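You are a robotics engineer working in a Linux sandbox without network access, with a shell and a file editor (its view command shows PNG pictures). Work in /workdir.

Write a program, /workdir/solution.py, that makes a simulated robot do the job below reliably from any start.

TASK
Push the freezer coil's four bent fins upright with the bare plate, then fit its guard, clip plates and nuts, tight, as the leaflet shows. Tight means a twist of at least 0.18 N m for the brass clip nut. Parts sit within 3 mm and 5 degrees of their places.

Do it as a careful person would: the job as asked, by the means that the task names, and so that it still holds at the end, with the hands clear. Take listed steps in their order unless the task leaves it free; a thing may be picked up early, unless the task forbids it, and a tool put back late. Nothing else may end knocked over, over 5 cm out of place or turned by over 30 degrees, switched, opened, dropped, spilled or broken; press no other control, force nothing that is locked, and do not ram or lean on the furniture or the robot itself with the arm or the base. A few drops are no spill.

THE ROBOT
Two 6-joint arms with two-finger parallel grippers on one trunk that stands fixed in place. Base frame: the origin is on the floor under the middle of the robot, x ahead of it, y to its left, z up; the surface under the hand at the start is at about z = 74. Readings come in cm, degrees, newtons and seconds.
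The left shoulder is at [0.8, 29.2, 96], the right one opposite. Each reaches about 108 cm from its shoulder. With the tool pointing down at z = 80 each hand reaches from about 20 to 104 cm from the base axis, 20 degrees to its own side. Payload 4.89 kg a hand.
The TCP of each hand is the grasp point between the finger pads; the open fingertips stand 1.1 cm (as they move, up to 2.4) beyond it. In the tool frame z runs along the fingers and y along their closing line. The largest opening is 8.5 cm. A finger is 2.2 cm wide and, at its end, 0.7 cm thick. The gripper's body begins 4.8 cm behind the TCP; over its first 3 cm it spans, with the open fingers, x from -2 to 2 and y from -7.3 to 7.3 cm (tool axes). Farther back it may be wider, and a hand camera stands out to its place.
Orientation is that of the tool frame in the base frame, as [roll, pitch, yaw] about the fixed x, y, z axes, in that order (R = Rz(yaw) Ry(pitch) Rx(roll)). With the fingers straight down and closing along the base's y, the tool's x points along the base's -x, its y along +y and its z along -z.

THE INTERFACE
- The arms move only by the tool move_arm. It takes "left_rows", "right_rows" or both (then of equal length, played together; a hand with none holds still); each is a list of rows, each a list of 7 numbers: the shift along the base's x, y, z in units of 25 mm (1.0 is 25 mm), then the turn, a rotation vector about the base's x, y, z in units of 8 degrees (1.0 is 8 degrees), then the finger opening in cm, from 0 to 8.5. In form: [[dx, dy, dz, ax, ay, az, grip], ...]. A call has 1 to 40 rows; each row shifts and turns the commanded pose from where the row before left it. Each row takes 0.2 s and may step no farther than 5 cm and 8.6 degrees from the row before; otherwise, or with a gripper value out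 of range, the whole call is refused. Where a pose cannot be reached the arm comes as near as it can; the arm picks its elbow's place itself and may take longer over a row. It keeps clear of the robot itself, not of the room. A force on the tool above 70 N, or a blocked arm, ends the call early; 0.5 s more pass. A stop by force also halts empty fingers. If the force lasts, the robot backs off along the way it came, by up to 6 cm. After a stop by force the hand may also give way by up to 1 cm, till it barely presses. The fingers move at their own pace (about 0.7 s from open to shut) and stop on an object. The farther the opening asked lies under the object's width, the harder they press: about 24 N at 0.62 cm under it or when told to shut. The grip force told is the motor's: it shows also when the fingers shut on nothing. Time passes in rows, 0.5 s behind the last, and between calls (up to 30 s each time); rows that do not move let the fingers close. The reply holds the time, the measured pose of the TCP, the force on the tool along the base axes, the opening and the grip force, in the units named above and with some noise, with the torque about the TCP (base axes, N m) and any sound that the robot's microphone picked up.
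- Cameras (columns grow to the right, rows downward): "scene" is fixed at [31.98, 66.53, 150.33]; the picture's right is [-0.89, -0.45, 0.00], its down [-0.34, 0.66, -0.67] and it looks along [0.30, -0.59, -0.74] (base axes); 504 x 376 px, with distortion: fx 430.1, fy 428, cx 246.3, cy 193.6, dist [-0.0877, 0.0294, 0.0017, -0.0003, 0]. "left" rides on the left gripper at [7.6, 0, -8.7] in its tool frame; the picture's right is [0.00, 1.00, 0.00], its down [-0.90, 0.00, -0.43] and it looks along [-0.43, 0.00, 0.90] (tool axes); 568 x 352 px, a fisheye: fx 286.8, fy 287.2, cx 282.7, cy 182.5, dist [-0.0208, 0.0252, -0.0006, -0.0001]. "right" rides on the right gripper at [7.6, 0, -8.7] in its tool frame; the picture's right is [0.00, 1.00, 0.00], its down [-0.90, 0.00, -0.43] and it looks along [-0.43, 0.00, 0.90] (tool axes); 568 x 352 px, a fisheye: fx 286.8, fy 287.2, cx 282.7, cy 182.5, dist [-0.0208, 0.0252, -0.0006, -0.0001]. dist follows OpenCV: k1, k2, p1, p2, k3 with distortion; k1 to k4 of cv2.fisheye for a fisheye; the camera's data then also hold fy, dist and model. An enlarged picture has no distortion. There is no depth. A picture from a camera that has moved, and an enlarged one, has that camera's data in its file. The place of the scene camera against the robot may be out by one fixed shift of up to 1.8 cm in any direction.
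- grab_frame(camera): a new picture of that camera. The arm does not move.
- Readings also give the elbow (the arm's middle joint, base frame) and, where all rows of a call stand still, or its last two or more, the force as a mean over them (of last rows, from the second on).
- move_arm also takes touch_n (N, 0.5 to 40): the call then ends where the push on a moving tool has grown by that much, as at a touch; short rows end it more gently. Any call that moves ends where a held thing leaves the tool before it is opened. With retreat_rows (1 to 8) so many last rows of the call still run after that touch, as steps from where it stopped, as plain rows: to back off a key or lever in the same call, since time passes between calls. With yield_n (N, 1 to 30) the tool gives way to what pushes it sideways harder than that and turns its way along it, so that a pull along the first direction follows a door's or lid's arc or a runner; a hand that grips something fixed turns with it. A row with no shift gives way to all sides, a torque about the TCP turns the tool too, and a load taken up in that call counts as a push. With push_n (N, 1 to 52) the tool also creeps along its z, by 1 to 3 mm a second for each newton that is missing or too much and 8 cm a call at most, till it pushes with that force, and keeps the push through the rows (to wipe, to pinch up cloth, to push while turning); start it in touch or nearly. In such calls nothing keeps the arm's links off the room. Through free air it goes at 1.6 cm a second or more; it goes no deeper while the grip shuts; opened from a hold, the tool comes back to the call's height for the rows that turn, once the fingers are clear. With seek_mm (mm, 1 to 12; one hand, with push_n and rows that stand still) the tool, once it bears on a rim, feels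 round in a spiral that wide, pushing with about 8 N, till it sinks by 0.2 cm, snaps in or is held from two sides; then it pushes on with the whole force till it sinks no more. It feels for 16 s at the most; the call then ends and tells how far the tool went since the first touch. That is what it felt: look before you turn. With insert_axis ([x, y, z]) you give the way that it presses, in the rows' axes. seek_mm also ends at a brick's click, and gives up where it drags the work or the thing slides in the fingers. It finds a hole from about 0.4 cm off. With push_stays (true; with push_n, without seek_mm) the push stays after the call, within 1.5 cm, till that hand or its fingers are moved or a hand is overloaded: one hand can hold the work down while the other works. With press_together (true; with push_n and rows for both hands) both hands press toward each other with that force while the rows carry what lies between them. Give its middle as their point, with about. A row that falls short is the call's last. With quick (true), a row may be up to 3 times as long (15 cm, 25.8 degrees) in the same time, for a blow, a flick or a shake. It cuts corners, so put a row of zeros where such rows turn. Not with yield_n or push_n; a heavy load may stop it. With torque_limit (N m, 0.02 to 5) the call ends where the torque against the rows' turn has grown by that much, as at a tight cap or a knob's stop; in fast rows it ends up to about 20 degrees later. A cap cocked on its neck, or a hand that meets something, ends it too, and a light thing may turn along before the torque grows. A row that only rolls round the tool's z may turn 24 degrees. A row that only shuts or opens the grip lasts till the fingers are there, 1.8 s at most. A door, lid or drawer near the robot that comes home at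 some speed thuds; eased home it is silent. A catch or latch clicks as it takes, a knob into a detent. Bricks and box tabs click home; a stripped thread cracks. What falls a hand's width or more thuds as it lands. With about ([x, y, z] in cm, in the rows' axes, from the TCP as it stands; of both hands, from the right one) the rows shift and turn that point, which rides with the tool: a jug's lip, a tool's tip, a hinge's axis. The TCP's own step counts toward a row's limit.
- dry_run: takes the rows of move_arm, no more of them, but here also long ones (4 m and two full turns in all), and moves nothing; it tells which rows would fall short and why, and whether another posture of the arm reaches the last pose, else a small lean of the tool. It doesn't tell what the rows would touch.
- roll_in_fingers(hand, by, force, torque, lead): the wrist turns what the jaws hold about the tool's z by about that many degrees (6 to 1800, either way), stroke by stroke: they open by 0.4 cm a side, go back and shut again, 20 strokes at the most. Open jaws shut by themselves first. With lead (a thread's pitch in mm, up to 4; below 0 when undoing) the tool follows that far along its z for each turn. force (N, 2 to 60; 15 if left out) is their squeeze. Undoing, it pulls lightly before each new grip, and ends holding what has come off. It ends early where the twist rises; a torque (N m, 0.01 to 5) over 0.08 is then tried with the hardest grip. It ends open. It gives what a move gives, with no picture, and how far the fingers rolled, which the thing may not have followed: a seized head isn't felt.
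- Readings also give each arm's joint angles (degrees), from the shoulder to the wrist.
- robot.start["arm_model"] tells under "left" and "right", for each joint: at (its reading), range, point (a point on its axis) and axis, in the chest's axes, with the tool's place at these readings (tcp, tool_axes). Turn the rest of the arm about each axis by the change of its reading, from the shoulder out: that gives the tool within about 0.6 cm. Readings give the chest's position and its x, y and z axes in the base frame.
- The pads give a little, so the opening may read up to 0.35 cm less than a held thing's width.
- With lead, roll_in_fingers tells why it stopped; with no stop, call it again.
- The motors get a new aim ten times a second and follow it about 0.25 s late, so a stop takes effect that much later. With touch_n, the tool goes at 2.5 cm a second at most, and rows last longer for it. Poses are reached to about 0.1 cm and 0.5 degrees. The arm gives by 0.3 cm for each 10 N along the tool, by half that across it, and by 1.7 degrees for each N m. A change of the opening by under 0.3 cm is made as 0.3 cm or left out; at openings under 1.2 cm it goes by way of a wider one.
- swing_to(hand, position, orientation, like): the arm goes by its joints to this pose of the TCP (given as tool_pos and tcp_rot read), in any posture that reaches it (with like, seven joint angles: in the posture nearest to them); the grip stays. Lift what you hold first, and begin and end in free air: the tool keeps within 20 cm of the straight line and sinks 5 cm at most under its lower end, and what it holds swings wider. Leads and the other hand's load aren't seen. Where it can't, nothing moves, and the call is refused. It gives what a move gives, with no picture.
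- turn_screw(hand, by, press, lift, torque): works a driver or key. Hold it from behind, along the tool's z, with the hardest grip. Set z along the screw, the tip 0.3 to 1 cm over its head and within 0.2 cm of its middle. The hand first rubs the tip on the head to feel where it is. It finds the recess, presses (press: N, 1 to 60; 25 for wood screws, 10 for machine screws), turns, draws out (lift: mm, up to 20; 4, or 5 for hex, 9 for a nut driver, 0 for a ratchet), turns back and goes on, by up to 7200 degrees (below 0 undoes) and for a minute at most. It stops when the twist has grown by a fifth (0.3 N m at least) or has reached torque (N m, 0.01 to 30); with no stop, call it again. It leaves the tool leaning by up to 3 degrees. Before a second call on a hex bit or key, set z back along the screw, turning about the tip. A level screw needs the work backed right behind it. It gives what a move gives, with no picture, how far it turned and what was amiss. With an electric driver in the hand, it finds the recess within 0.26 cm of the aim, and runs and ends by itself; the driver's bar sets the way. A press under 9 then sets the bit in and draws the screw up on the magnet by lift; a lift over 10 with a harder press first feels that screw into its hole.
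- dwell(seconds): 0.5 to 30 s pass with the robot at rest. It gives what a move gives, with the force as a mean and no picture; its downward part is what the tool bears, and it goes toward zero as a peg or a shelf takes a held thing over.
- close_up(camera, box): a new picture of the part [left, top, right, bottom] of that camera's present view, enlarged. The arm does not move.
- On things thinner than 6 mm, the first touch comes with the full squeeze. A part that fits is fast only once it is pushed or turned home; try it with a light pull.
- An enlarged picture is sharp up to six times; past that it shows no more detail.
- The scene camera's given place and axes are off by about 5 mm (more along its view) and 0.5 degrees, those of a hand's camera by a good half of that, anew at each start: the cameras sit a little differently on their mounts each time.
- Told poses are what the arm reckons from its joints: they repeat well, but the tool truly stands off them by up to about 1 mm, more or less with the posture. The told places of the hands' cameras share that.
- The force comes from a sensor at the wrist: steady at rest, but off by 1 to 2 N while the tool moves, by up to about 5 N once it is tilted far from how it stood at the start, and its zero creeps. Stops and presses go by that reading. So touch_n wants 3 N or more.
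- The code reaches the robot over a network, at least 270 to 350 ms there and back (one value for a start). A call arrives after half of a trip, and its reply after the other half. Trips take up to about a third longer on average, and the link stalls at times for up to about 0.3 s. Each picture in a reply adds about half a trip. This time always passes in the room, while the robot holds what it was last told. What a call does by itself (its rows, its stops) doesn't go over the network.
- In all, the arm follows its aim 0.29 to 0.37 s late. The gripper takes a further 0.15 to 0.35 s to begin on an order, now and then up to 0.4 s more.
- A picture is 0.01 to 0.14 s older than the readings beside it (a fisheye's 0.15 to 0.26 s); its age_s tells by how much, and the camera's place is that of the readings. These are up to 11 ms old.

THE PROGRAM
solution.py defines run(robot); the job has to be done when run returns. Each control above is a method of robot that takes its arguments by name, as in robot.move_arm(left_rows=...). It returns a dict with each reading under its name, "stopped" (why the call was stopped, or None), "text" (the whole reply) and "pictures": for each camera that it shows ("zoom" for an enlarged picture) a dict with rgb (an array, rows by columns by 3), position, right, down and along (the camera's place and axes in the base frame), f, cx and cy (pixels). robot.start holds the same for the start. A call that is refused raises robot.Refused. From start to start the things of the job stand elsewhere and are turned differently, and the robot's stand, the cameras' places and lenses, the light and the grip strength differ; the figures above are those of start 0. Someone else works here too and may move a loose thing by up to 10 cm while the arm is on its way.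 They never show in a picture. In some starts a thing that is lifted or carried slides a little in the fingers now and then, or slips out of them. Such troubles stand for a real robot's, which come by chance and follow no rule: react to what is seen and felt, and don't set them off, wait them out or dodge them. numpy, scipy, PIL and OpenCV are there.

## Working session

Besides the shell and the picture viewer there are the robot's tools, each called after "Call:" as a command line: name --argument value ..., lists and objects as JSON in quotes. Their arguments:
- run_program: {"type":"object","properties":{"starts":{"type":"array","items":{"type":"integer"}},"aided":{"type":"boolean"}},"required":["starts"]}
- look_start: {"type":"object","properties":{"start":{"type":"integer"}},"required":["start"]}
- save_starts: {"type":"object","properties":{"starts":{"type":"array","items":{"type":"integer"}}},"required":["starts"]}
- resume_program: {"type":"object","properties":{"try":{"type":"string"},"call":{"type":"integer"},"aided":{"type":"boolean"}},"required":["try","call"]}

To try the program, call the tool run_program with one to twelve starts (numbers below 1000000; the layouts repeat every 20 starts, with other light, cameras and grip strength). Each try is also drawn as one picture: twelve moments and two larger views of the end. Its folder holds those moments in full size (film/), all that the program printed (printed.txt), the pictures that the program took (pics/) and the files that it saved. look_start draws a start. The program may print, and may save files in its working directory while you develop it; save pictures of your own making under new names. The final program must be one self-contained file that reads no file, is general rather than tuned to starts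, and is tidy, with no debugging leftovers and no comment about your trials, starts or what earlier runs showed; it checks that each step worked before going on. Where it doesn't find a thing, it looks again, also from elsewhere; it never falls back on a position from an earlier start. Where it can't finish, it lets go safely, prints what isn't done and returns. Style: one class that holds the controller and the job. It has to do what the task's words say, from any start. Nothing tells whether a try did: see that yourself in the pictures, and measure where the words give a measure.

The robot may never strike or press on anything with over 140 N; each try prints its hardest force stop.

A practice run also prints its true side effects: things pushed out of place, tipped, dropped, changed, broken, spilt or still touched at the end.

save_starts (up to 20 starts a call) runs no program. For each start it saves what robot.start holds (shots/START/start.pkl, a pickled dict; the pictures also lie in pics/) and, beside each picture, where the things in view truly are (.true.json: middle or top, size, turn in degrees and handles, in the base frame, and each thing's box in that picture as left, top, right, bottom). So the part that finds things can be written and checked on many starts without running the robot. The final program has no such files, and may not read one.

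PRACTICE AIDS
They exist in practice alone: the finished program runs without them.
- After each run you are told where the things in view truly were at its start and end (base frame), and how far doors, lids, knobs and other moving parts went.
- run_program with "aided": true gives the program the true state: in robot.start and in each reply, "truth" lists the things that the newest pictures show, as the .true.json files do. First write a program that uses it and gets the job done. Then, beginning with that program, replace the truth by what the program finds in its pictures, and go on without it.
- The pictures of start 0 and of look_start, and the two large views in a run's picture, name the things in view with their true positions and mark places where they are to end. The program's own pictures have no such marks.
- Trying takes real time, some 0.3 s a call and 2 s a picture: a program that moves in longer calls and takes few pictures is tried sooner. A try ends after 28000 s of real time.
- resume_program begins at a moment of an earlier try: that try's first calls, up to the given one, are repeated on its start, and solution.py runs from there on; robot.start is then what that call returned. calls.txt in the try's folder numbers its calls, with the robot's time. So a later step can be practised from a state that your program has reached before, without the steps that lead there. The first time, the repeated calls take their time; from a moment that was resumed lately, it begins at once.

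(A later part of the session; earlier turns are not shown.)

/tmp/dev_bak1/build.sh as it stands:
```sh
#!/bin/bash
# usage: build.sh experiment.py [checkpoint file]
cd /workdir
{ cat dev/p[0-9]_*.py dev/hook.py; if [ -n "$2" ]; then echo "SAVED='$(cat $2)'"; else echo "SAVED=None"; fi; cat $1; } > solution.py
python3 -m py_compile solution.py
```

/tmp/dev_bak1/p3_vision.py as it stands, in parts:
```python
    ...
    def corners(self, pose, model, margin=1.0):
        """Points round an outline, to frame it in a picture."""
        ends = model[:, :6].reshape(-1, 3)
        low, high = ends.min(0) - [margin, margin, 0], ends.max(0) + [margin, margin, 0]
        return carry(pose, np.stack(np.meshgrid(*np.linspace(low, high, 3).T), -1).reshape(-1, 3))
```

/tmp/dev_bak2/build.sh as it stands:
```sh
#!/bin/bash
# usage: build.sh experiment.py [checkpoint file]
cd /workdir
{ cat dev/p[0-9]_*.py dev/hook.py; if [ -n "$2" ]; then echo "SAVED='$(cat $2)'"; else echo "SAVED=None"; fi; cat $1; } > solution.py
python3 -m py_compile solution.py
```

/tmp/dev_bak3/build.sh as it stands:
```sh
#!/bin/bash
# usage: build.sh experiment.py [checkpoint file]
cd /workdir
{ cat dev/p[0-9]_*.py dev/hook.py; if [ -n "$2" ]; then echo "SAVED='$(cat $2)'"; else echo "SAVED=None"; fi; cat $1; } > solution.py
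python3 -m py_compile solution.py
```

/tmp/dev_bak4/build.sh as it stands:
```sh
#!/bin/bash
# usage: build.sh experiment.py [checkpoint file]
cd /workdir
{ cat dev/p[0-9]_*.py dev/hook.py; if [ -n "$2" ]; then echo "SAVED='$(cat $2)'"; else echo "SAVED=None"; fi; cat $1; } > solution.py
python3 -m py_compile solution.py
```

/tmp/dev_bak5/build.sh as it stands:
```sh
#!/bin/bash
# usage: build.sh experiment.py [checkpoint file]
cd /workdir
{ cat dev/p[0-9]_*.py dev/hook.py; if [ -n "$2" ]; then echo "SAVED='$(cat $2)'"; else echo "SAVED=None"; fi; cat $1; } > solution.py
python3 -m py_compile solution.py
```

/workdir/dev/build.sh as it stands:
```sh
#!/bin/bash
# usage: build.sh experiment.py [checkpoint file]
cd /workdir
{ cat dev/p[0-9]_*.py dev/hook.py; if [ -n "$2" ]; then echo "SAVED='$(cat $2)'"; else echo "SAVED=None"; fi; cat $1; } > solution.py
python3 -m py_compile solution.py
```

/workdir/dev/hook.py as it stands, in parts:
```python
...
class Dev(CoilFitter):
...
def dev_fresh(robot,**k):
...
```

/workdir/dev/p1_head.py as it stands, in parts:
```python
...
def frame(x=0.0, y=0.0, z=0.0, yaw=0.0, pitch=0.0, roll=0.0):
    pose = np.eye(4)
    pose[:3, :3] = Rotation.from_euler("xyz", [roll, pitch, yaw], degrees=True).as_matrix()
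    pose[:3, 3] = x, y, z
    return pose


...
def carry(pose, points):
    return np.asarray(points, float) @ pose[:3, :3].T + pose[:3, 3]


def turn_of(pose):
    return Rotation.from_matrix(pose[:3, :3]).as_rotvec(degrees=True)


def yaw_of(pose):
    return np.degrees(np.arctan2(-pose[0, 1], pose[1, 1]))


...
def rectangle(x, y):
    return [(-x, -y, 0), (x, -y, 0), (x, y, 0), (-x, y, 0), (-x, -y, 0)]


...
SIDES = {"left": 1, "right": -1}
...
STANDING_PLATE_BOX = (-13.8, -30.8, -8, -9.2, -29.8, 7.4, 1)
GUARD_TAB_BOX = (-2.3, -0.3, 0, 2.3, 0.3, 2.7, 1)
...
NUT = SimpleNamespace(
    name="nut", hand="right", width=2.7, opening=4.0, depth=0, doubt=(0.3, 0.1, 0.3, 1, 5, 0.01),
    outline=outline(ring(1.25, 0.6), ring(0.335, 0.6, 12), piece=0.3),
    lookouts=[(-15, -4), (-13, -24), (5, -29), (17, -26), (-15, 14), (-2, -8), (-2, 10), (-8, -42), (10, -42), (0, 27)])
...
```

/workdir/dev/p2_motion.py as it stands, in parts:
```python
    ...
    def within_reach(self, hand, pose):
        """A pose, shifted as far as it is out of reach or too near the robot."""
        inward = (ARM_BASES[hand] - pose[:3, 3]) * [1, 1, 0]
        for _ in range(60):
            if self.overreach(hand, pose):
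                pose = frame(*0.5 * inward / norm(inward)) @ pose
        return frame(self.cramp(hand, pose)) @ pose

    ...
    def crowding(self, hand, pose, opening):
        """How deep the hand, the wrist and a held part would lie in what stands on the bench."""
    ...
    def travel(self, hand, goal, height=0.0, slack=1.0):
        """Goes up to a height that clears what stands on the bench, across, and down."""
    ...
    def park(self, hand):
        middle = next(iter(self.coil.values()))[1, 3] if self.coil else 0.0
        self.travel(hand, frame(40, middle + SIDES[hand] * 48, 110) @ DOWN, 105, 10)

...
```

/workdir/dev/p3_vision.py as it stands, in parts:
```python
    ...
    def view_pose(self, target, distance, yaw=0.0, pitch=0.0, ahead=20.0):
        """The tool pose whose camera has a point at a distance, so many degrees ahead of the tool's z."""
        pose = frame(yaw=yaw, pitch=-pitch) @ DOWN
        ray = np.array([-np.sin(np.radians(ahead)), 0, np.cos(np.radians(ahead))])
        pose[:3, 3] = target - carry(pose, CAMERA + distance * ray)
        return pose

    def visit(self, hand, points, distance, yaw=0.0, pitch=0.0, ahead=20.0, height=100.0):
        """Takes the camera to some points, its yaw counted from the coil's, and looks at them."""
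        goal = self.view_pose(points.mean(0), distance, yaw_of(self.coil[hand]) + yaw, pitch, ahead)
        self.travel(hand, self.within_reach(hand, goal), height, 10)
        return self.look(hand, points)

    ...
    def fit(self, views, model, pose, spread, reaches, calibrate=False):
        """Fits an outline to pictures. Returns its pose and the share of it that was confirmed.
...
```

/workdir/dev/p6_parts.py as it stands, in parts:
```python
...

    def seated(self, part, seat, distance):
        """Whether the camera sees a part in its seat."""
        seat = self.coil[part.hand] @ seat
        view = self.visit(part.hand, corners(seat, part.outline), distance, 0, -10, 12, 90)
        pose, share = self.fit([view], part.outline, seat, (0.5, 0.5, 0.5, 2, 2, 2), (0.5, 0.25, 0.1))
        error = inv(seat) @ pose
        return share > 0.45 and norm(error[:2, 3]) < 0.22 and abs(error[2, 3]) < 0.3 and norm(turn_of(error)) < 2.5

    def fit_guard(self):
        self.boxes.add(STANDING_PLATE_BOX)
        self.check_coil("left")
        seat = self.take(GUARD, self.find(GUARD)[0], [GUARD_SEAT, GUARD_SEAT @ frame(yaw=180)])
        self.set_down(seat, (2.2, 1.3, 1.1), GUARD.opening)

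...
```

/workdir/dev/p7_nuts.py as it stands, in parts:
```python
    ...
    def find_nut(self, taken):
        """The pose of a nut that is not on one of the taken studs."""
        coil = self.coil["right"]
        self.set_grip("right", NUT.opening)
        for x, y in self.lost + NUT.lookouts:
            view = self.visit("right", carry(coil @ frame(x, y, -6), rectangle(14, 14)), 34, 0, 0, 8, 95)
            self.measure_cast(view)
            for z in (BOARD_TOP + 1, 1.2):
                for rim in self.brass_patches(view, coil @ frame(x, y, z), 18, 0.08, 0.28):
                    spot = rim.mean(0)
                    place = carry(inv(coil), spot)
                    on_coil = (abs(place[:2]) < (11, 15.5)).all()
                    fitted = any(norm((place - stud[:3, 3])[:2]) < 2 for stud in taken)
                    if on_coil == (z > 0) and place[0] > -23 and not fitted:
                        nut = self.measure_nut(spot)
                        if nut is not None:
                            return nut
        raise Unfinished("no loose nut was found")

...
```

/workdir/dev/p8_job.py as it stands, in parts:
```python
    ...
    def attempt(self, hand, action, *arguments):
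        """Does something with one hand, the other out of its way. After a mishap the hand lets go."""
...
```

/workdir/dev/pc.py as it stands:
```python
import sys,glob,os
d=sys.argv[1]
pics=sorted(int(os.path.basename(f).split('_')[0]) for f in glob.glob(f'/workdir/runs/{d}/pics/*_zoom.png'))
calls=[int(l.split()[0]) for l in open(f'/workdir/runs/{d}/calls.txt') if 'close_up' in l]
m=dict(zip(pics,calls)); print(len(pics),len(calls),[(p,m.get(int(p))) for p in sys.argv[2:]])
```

View /tmp/a.png

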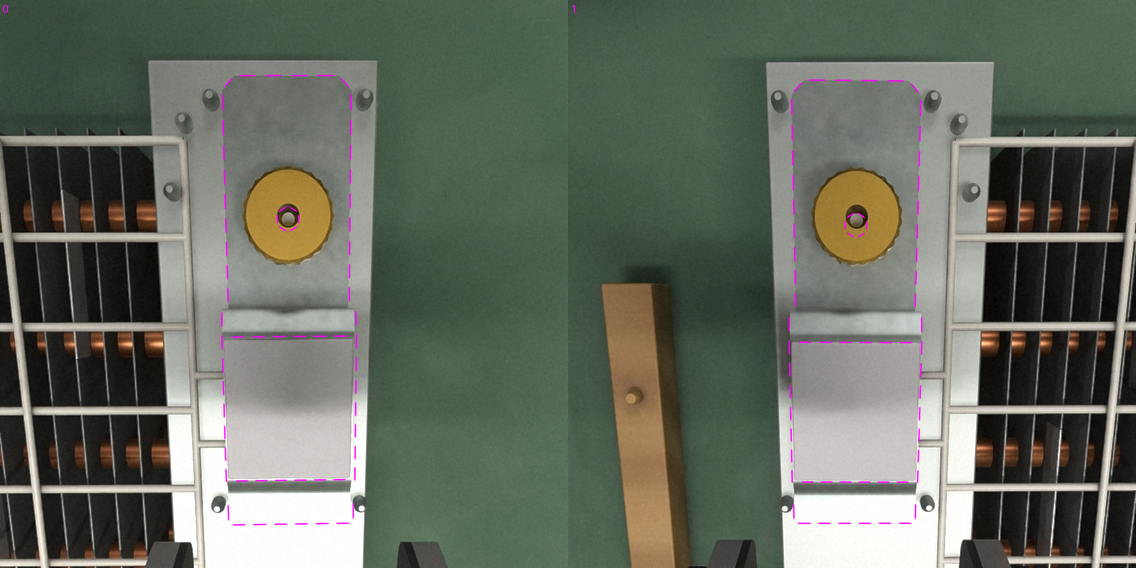

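```bash
cd /workdir && python3 - <<'E'
def sub(p,a,b):
    s=open(p).read(); assert s.count(a)==1,a; open(p,'w').write(s.replace(a,b))
s=open('dev/p6_parts.py').read()
i=s.index('    def seated(self'); j=s.index('    def fit_guard')
sub('dev/p6_parts.py',s[i:j],'''    def seated(self, part, seat, distance):
        """Whether the camera sees a part in its seat; in doubt it looks from more sides."""
        seat, views = self.coil[part.hand] @ seat, []
        for yaw in (0, 70, -70):
            views.append(self.visit(part.hand, corners(seat, part.outline), distance, yaw, -10, 12, 90))
            pose, share = self.fit(views, part.outline, seat, (0.5, 0.5, 0.5, 2, 2, 2), (0.5, 0.25, 0.1))
            error = inv(seat) @ pose
            if share > 0.45 and norm(error[:2, 3]) < 0.22 and abs(error[2, 3]) < 0.3 and norm(turn_of(error)) < 2.5:
                return True
        return False

''')
sub('dev/p3_vision.py','''        goal = self.view_pose(points.mean(0), distance, yaw_of(self.coil[hand]) + yaw, pitch, ahead)
        self.travel(hand, self.within_reach(hand, goal), height, 10)
''','''        yaw += yaw_of(self.coil[hand])
        goals = [self.within_reach(hand, self.view_pose(points.mean(0), distance + farther, yaw, pitch, ahead))
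                 for farther in (0, 4, 8)]
        self.travel(hand, min(goals, key=lambda goal: self.crowding(hand, goal, self.grip[hand])), height, 10)
''')
sub('dev/p7_nuts.py','''        for x, y in self.lost + NUT.lookouts:
            view = self.visit("right", carry(coil @ frame(x, y, -6), rectangle(14, 14)), 34, 0, 0, 8, 95)
''','''        for (yaw, ahead), (x, y) in product(((0, 8), (90, 25), (-90, 25)), self.lost + NUT.lookouts):
            view = self.visit("right", carry(coil @ frame(x, y, -6), rectangle(14, 14)), 34, yaw, 0, ahead, 95)
''')
sub('dev/p7_nuts.py','"""The pose of a nut that is not on one of the taken studs."""','"""The pose of a nut that is not on one of the taken studs. Glare may hide it from one side."""')
E
python3 dev/pc.py 040_start314 427 435; sed -n '365,376p' runs/040_start314/calls.txt
cat > /tmp/r.py <<'E'

def run(robot): dev_fresh(robot, skip=(3,4,5,6,7))
E
dev/build.sh /tmp/r.py
```

```text
195 195 [('427', 375), ('435', 382)]
365 1029.7 s move_arm
366 1031.9 s move_arm
367 1036.0 s move_arm
368 1038.4 s move_arm
369 1040.3 s move_arm
370 1042.6 s move_arm
371 1044.9 s move_arm
372 1047.7 s move_arm
373 1049.4 s move_arm
374 1051.8 s move_arm
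375 1052.2 s close_up
376 1054.5 s move_arm
```

Call:
resume_program --try "040_start314" --call 372

```text
start 314: the program ran to its end; ended at 1600 s after 193 calls; force stops 0; side effects: none; picture: runs/041_start314/film.png
truly, at the start (base frame, cm): wire guard middle [81.9, 31.8, 76.2], turned -171.0 degrees; padded clip plate middle [75.1, -25.7, 78.0], turned -11.0 degrees; padded clip plate middle [73.4, -34.5, 78.0], turned -11.0 degrees; brass clip nut middle [59.8, -8.9, 75.7], turned 24.0 degrees; brass clip nut middle [54.7, -21.7, 75.2], turned 95.0 degrees; standing bare plate middle [59.3, -31.5, 82.1], turned 79.0 degrees; first bent freezer fin middle [72.8, 1.4, 80.7], turned to 22.0 degrees (shut 0.0, open 33.0); third bent freezer fin middle [72.8, -5.1, 80.7], turned to 22.0 degrees (shut 0.0, open 33.0); folded work shirt middle [65.7, -60.4, 76.9], turned -100.0 degrees; folded work shirt middle [67.5, -60.3, 74.9], turned -102.0 degrees; freezer coil middle [76.3, -4.0, 78.9], turned -101.0 degrees; green kit board middle [73.8, -3.5, 76.2], turned -101.0 degrees; fourth bent freezer fin middle [78.7, -9.9, 80.7], turned to 22.0 degrees (shut 0.0, open 33.0)
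truly, at the end (base frame, cm): wire guard middle [76.2, -4.0, 83.2], turned 79.0 degrees; padded clip plate middle [75.4, 8.7, 82.2], turned -11.0 degrees; padded clip plate middle [70.8, -15.6, 82.2], turned -11.0 degrees; brass clip nut middle [72.6, 9.3, 82.9], turned -9.0 degrees; brass clip nut middle [67.9, -15.1, 82.9], turned 85.0 degrees; standing bare plate middle [59.2, -31.5, 82.1], turned 79.0 degrees; folded work shirt middle [65.7, -60.4, 76.9], turned -100.0 degrees; folded work shirt middle [67.5, -60.3, 74.9], turned -102.0 degrees
truly, parts that move: first bent freezer fin turns from 0 (shut) to 33 (open) degrees: 22 at the start, -0.1 to 22 on the way, -0.1 at the end; third bent freezer fin turns from 0 (shut) to 33 (open) degrees: 22 at the start, -0.3 to 22 on the way, -0.3 at the end; fourth bent freezer fin turns from 0 (shut) to 33 (open) degrees: 22 at the start, -0.4 to 22 on the way, -0.4 at the end; second bent freezer fin turns from 0 (shut) to 33 (open) degrees: -0.2 at the start, -0.2 to -0.2 on the way, -0.2 at the end
Not done: tightening the left nut.
193 1599.4
```

```bash
cd /workdir && cat > /tmp/r.py <<'E'

def run(robot):
    s=Dev(robot); s.boxes|={STANDING_PLATE_BOX,GUARD_TAB_BOX}
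    for h in SIDES: s.attempt(h,s.survey,h)
    print(s.attempt('left',s.guard_seated),[s.attempt('right',s.clip_seated,k) for k in (0,1)])
    seen=[]
    def m(spot): seen.append((s.nv,*np.round(carry(inv(s.coil['right']),spot)[:2]).astype(int).tolist()))
    s.measure_nut=m
    s.attempt('right',s.find_nut,())
    print(str(seen).replace(' ','')); s.park('right')
E
dev/build.sh /tmp/r.py
```

```text
(no output)
```

Call:
run_program --starts '[7,13,314,303]'

```text
start 7: the program ran to its end; ended at 342 s after 155 calls; force stops 0; side effects: none; picture: runs/042_start7/film.png
truly, at the start (base frame, cm): wire guard middle [43.3, 54.4, 76.2], turned 7.0 degrees; padded clip plate middle [51.3, -0.1, 78.0], turned 9.0 degrees; padded clip plate middle [52.6, -9.0, 78.0], turned 9.0 degrees; brass clip nut middle [33.9, -7.1, 75.7], turned 84.0 degrees; brass clip nut middle [28.0, 4.3, 75.3], turned 102.0 degrees; standing bare plate middle [38.3, -10.9, 82.1], turned 99.0 degrees; second bent freezer fin middle [49.0, 22.6, 80.7], turned to 22.0 degrees (shut 0.0, open 33.0); fourth bent freezer fin middle [49.4, 16.0, 80.7], turned to 22.0 degrees (shut 0.0, open 33.0); freezer coil leaflet middle [73.2, 20.9, 87.3], turned -78.0 degrees; first bent freezer fin middle [39.9, 24.6, 80.7], turned to 22.0 degrees (shut 0.0, open 33.0); folded work shirt middle [54.1, -36.0, 76.9], turned -80.0 degrees; folded work shirt middle [55.7, -35.3, 74.9], turned -83.0 degrees; freezer coil middle [45.0, 20.7, 78.9], turned -81.0 degrees; third bent freezer fin middle [42.1, 18.5, 80.7], turned to 22.0 degrees (shut 0.0, open 33.0); green kit board middle [42.6, 20.3, 76.2], turned -81.0 degrees; short return bend middle [55.2, 76.5, 76.7], turned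 -81.0 degrees
truly, at the end (base frame, cm): wire guard middle [43.3, 54.4, 76.2], turned 7.0 degrees; padded clip plate middle [51.3, -0.1, 78.0], turned 9.0 degrees; padded clip plate middle [52.6, -9.0, 78.0], turned 9.0 degrees; brass clip nut middle [33.9, -7.1, 75.7], turned 84.0 degrees; brass clip nut middle [28.0, 4.3, 75.3], turned 102.0 degrees; standing bare plate middle [38.3, -10.9, 82.1], turned 99.0 degrees; short return bend middle [49.7, 75.7, 76.7], turned -81.0 degrees; folded work shirt middle [54.1, -36.0, 76.9], turned -80.0 degrees; short return bend middle [48.6, 83.2, 76.7], turned -81.0 degrees; short return bend middle [55.2, 76.5, 76.7], turned -81.0 degrees; folded work shirt middle [55.7, -35.3, 74.9], turned -83.0 degrees; short return bend middle [54.0, 84.1, 76.7], turned -81.0 degrees; tall crossover bend middle [60.0, 81.1, 77.6], turned -81.0 degrees; collared gas stub middle [65.9, 79.0, 77.4], turned 99.0 degrees; necked liquid stub middle [65.0, 84.9, 77.1], turned 99.0 degrees
truly, parts that move: second bent freezer fin turns from 0 (shut) to 33 (open) degrees: 22 at the start, 22 to 22 on the way, 22 at the end; fourth bent freezer fin turns from 0 (shut) to 33 (open) degrees: 22 at the start, 22 to 22 on the way, 22 at the end; first bent freezer fin turns from 0 (shut) to 33 (open) degrees: 22 at the start, 22 to 22 on the way, 22 at the end; third bent freezer fin turns from 0 (shut) to 33 (open) degrees: 22 at the start, 22 to 22 on the way, 22 at the end
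False [False, False]
Mishap: no loose nut was found.
[(26,-19,-13),(27,-19,-14),(27,-15,-26),(33,-15,-26),(36,-19,-14),(37,-19,-14),(37,-15,-26),(43,-15,-26),(46,-19,-13),(47,-19,-14),(47,-15,-26),(51,-19,-13),(53,-15,-26)]

start 13: the program ran to its end; ended at 304 s after 145 calls; force stops 0; side effects: none; picture: runs/042_start13/film.png
truly, at the start (base frame, cm): wire guard middle [49.2, 17.7, 76.2], turned -8.0 degrees; padded clip plate middle [48.1, -30.7, 78.0], turned -8.0 degrees; padded clip plate middle [46.8, -39.6, 78.0], turned -8.0 degrees; brass clip nut middle [54.9, -35.4, 75.7], turned 87.0 degrees; brass clip nut middle [43.8, -44.2, 75.7], turned -8.0 degrees; second bent freezer fin middle [52.4, -8.3, 80.7], turned to 22.0 degrees (shut 0.0, open 33.0); fourth bent freezer fin middle [50.8, -14.7, 80.7], turned to 22.0 degrees (shut 0.0, open 33.0); first bent freezer fin middle [44.3, -3.7, 80.7], turned to 22.0 degrees (shut 0.0, open 33.0); third bent freezer fin middle [44.6, -10.2, 80.7], turned to 22.0 degrees (shut 0.0, open 33.0); freezer coil middle [48.1, -9.0, 78.9], turned -98.0 degrees; freezer coil leaflet middle [73.8, -15.9, 87.3], turned -92.0 degrees; folded work shirt middle [40.5, -65.9, 76.9], turned -97.0 degrees; green kit board middle [45.6, -8.6, 76.2], turned -98.0 degrees; folded work shirt middle [42.3, -65.6, 74.9], turned -99.0 degrees; standing bare plate middle [32.5, -37.3, 82.1], turned 82.0 degrees; blue work shirt middle [85.4, -55.7, 77.5], its own corners (two of the hem, then the upper outer ends) [[90.3, -42.4, 74.2], [86.1, -64.2, 74.1], [91.7, -57.4, 74.2], [85.8, -46.9, 77.9]], the middle of its top edge [90.7, -53.0, 76.6], 15% lying open
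truly, at the end (base frame, cm): wire guard middle [49.2, 17.7, 76.2], turned -8.0 degrees; padded clip plate middle [48.1, -30.7, 78.0], turned -8.0 degrees; padded clip plate middle [46.8, -39.6, 78.0], turned -8.0 degrees; brass clip nut middle [54.9, -35.4, 75.7], turned 87.0 degrees; brass clip nut middle [43.8, -44.2, 75.7], turned -8.0 degrees; folded work shirt middle [40.5, -65.9, 76.9], turned -97.0 degrees; standing bare plate middle [32.5, -37.3, 82.1], turned 82.0 degrees; folded work shirt middle [42.3, -65.6, 74.9], turned -99.0 degrees; short return bend middle [68.3, 42.4, 76.7], turned -98.0 degrees
truly, parts that move: second bent freezer fin turns from 0 (shut) to 33 (open) degrees: 22 at the start, 22 to 22 on the way, 22 at the end; fourth bent freezer fin turns from 0 (shut) to 33 (open) degrees: 22 at the start, 22 to 22 on the way, 22 at the end; first bent freezer fin turns from 0 (shut) to 33 (open) degrees: 22 at the start, 22 to 22 on the way, 22 at the end; third bent freezer fin turns from 0 (shut) to 33 (open) degrees: 22 at the start, 22 to 22 on the way, 22 at the end
False [False, False]
Mishap: no loose nut was found.
[(28,1,-35),(29,10,-25),(29,1,-36),(31,10,-25),(34,11,-25),(34,1,-35),(37,1,-35),(38,1,-35),(39,10,-25),(41,10,-25),(43,-10,-32),(44,10,-25),(47,1,-35),(48,10,-25),(48,1,-36),(49,10,-25),(49,1,-36),(53,1,-36),(54,10,-25),(54,1,-36)]

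start 314: the program ran to its end; ended at 332 s after 158 calls; force stops 0; side effects: none; picture: runs/042_start314/film.png
truly, at the start (base frame, cm): wire guard middle [81.9, 31.8, 76.2], turned -171.0 degrees; padded clip plate middle [75.1, -25.7, 78.0], turned -11.0 degrees; padded clip plate middle [73.4, -34.5, 78.0], turned -11.0 degrees; brass clip nut middle [59.8, -8.9, 75.7], turned 24.0 degrees; brass clip nut middle [54.7, -21.7, 75.2], turned 95.0 degrees; standing bare plate middle [59.3, -31.5, 82.1], turned 79.0 degrees; first bent freezer fin middle [72.8, 1.4, 80.7], turned to 22.0 degrees (shut 0.0, open 33.0); third bent freezer fin middle [72.8, -5.1, 80.7], turned to 22.0 degrees (shut 0.0, open 33.0); folded work shirt middle [65.7, -60.4, 76.9], turned -100.0 degrees; folded work shirt middle [67.5, -60.3, 74.9], turned -102.0 degrees; freezer coil middle [76.3, -4.0, 78.9], turned -101.0 degrees; green kit board middle [73.8, -3.5, 76.2], turned -101.0 degrees; fourth bent freezer fin middle [78.7, -9.9, 80.7], turned to 22.0 degrees (shut 0.0, open 33.0)
truly, at the end (base frame, cm): wire guard middle [81.9, 31.8, 76.2], turned -171.0 degrees; padded clip plate middle [75.1, -25.7, 78.0], turned -11.0 degrees; padded clip plate middle [73.4, -34.5, 78.0], turned -11.0 degrees; brass clip nut middle [59.8, -8.9, 75.7], turned 24.0 degrees; brass clip nut middle [54.7, -21.7, 75.2], turned 95.0 degrees; standing bare plate middle [59.3, -31.5, 82.1], turned 79.0 degrees; folded work shirt middle [65.7, -60.4, 76.9], turned -100.0 degrees; folded work shirt middle [67.5, -60.3, 74.9], turned -102.0 degrees
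truly, parts that move: first bent freezer fin turns from 0 (shut) to 33 (open) degrees: 22 at the start, 22 to 22 on the way, 22 at the end; third bent freezer fin turns from 0 (shut) to 33 (open) degrees: 22 at the start, 22 to 22 on the way, 22 at the end; fourth bent freezer fin turns from 0 (shut) to 33 (open) degrees: 22 at the start, 22 to 22 on the way, 22 at the end; second bent freezer fin turns from 0 (shut) to 33 (open) degrees: 22 at the start, 22 to 22 on the way, 22 at the end
False [False, False]
Mishap: no loose nut was found.
[(26,-15,-8),(27,-15,-8),(27,-18,-22),(31,-15,-8),(31,-18,-21),(36,-15,-8),(36,-18,-21),(37,-15,-8),(37,-18,-22),(41,-15,-8),(46,-15,-8),(46,-18,-21),(47,-15,-8),(47,-18,-21),(51,-15,-8)]

start 303: the program ran to its end; ended at 326 s after 149 calls; force stops 0; side effects: none; picture: runs/042_start303/film.png
truly, at the start (base frame, cm): wire guard middle [70.3, 33.4, 76.2], turned 82.0 degrees; padded clip plate middle [76.3, -21.5, 78.0], turned 4.0 degrees; padded clip plate middle [76.8, -30.5, 78.0], turned 4.0 degrees; brass clip nut middle [68.4, -26.9, 75.7], turned -3.0 degrees; brass clip nut middle [61.6, -34.7, 75.7], turned 48.0 degrees; first bent freezer fin middle [67.2, 4.2, 80.7], turned to 22.0 degrees (shut 0.0, open 33.0); third bent freezer fin middle [68.8, -2.1, 80.7], turned to 22.0 degrees (shut 0.0, open 33.0); second bent freezer fin middle [76.1, 1.4, 80.7], turned to 22.0 degrees (shut 0.0, open 33.0); standing bare plate middle [62.4, -31.1, 82.1], turned 94.0 degrees; freezer coil middle [71.9, -0.2, 78.9], turned -86.0 degrees; fourth bent freezer fin middle [75.8, -5.3, 80.7], turned to 22.0 degrees (shut 0.0, open 33.0); green kit board middle [69.4, -0.4, 76.2], turned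 -86.0 degrees; folded work shirt middle [75.9, -57.5, 76.9], turned -85.0 degrees; freezer coil leaflet middle [99.1, 1.5, 87.3], turned -76.0 degrees; folded work shirt middle [77.6, -56.9, 74.9], turned -88.0 degrees
truly, at the end (base frame, cm): wire guard middle [70.3, 33.4, 76.2], turned 82.0 degrees; padded clip plate middle [76.3, -21.5, 78.0], turned 4.0 degrees; padded clip plate middle [76.8, -30.5, 78.0], turned 4.0 degrees; brass clip nut middle [68.4, -26.9, 75.7], turned -3.0 degrees; brass clip nut middle [61.6, -34.7, 75.7], turned 48.0 degrees; standing bare plate middle [62.4, -31.1, 82.1], turned 94.0 degrees
truly, parts that move: first bent freezer fin turns from 0 (shut) to 33 (open) degrees: 22 at the start, 22 to 22 on the way, 22 at the end; third bent freezer fin turns from 0 (shut) to 33 (open) degrees: 22 at the start, 22 to 22 on the way, 22 at the end; second bent freezer fin turns from 0 (shut) to 33 (open) degrees: 22 at the start, 22 to 22 on the way, 22 at the end; fourth bent freezer fin turns from 0 (shut) to 33 (open) degrees: 22 at the start, 22 to 22 on the way, 22 at the end
False [False, False]
Mishap: no loose nut was found.
[(27,-5,-26),(27,-12,-34),(28,-5,-26),(33,-5,-26),(33,-12,-34),(37,-5,-26),(37,-12,-34),(43,-5,-26),(43,-12,-34),(47,-5,-27),(48,-5,-27),(51,-5,-26),(53,-5,-26),(53,-13,-34)]
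```

```bash
cd /workdir && for s in 7 13 314 303; do grep -h "fit GUARD\|fit CLIP" runs/042_start$s/log.txt | sed 's/.*share \([0-9.]*\).*/\1/' | tr '\n' ' '; grep -c "stopped\|short" runs/042_start$s/log.txt; done; python3 dev/final.py && cp solution.py /tmp/final_043.py
```

```text
0.23 0.18 0.14 0.20 0.13 0.13 0.26 0.16 0.18 1
0.18 0.13 0.14 0.23 0.18 0.18 0.11 0.17 0.19 0
0.21 0.15 0.16 0.18 0.17 0.15 0.18 0.14 0.23 2
0.17 0.15 0.16 0.35 0.21 0.16 0.17 0.23 0.20 0
lines 1343 longest 120 over 120: []
unused ['__init__']
```

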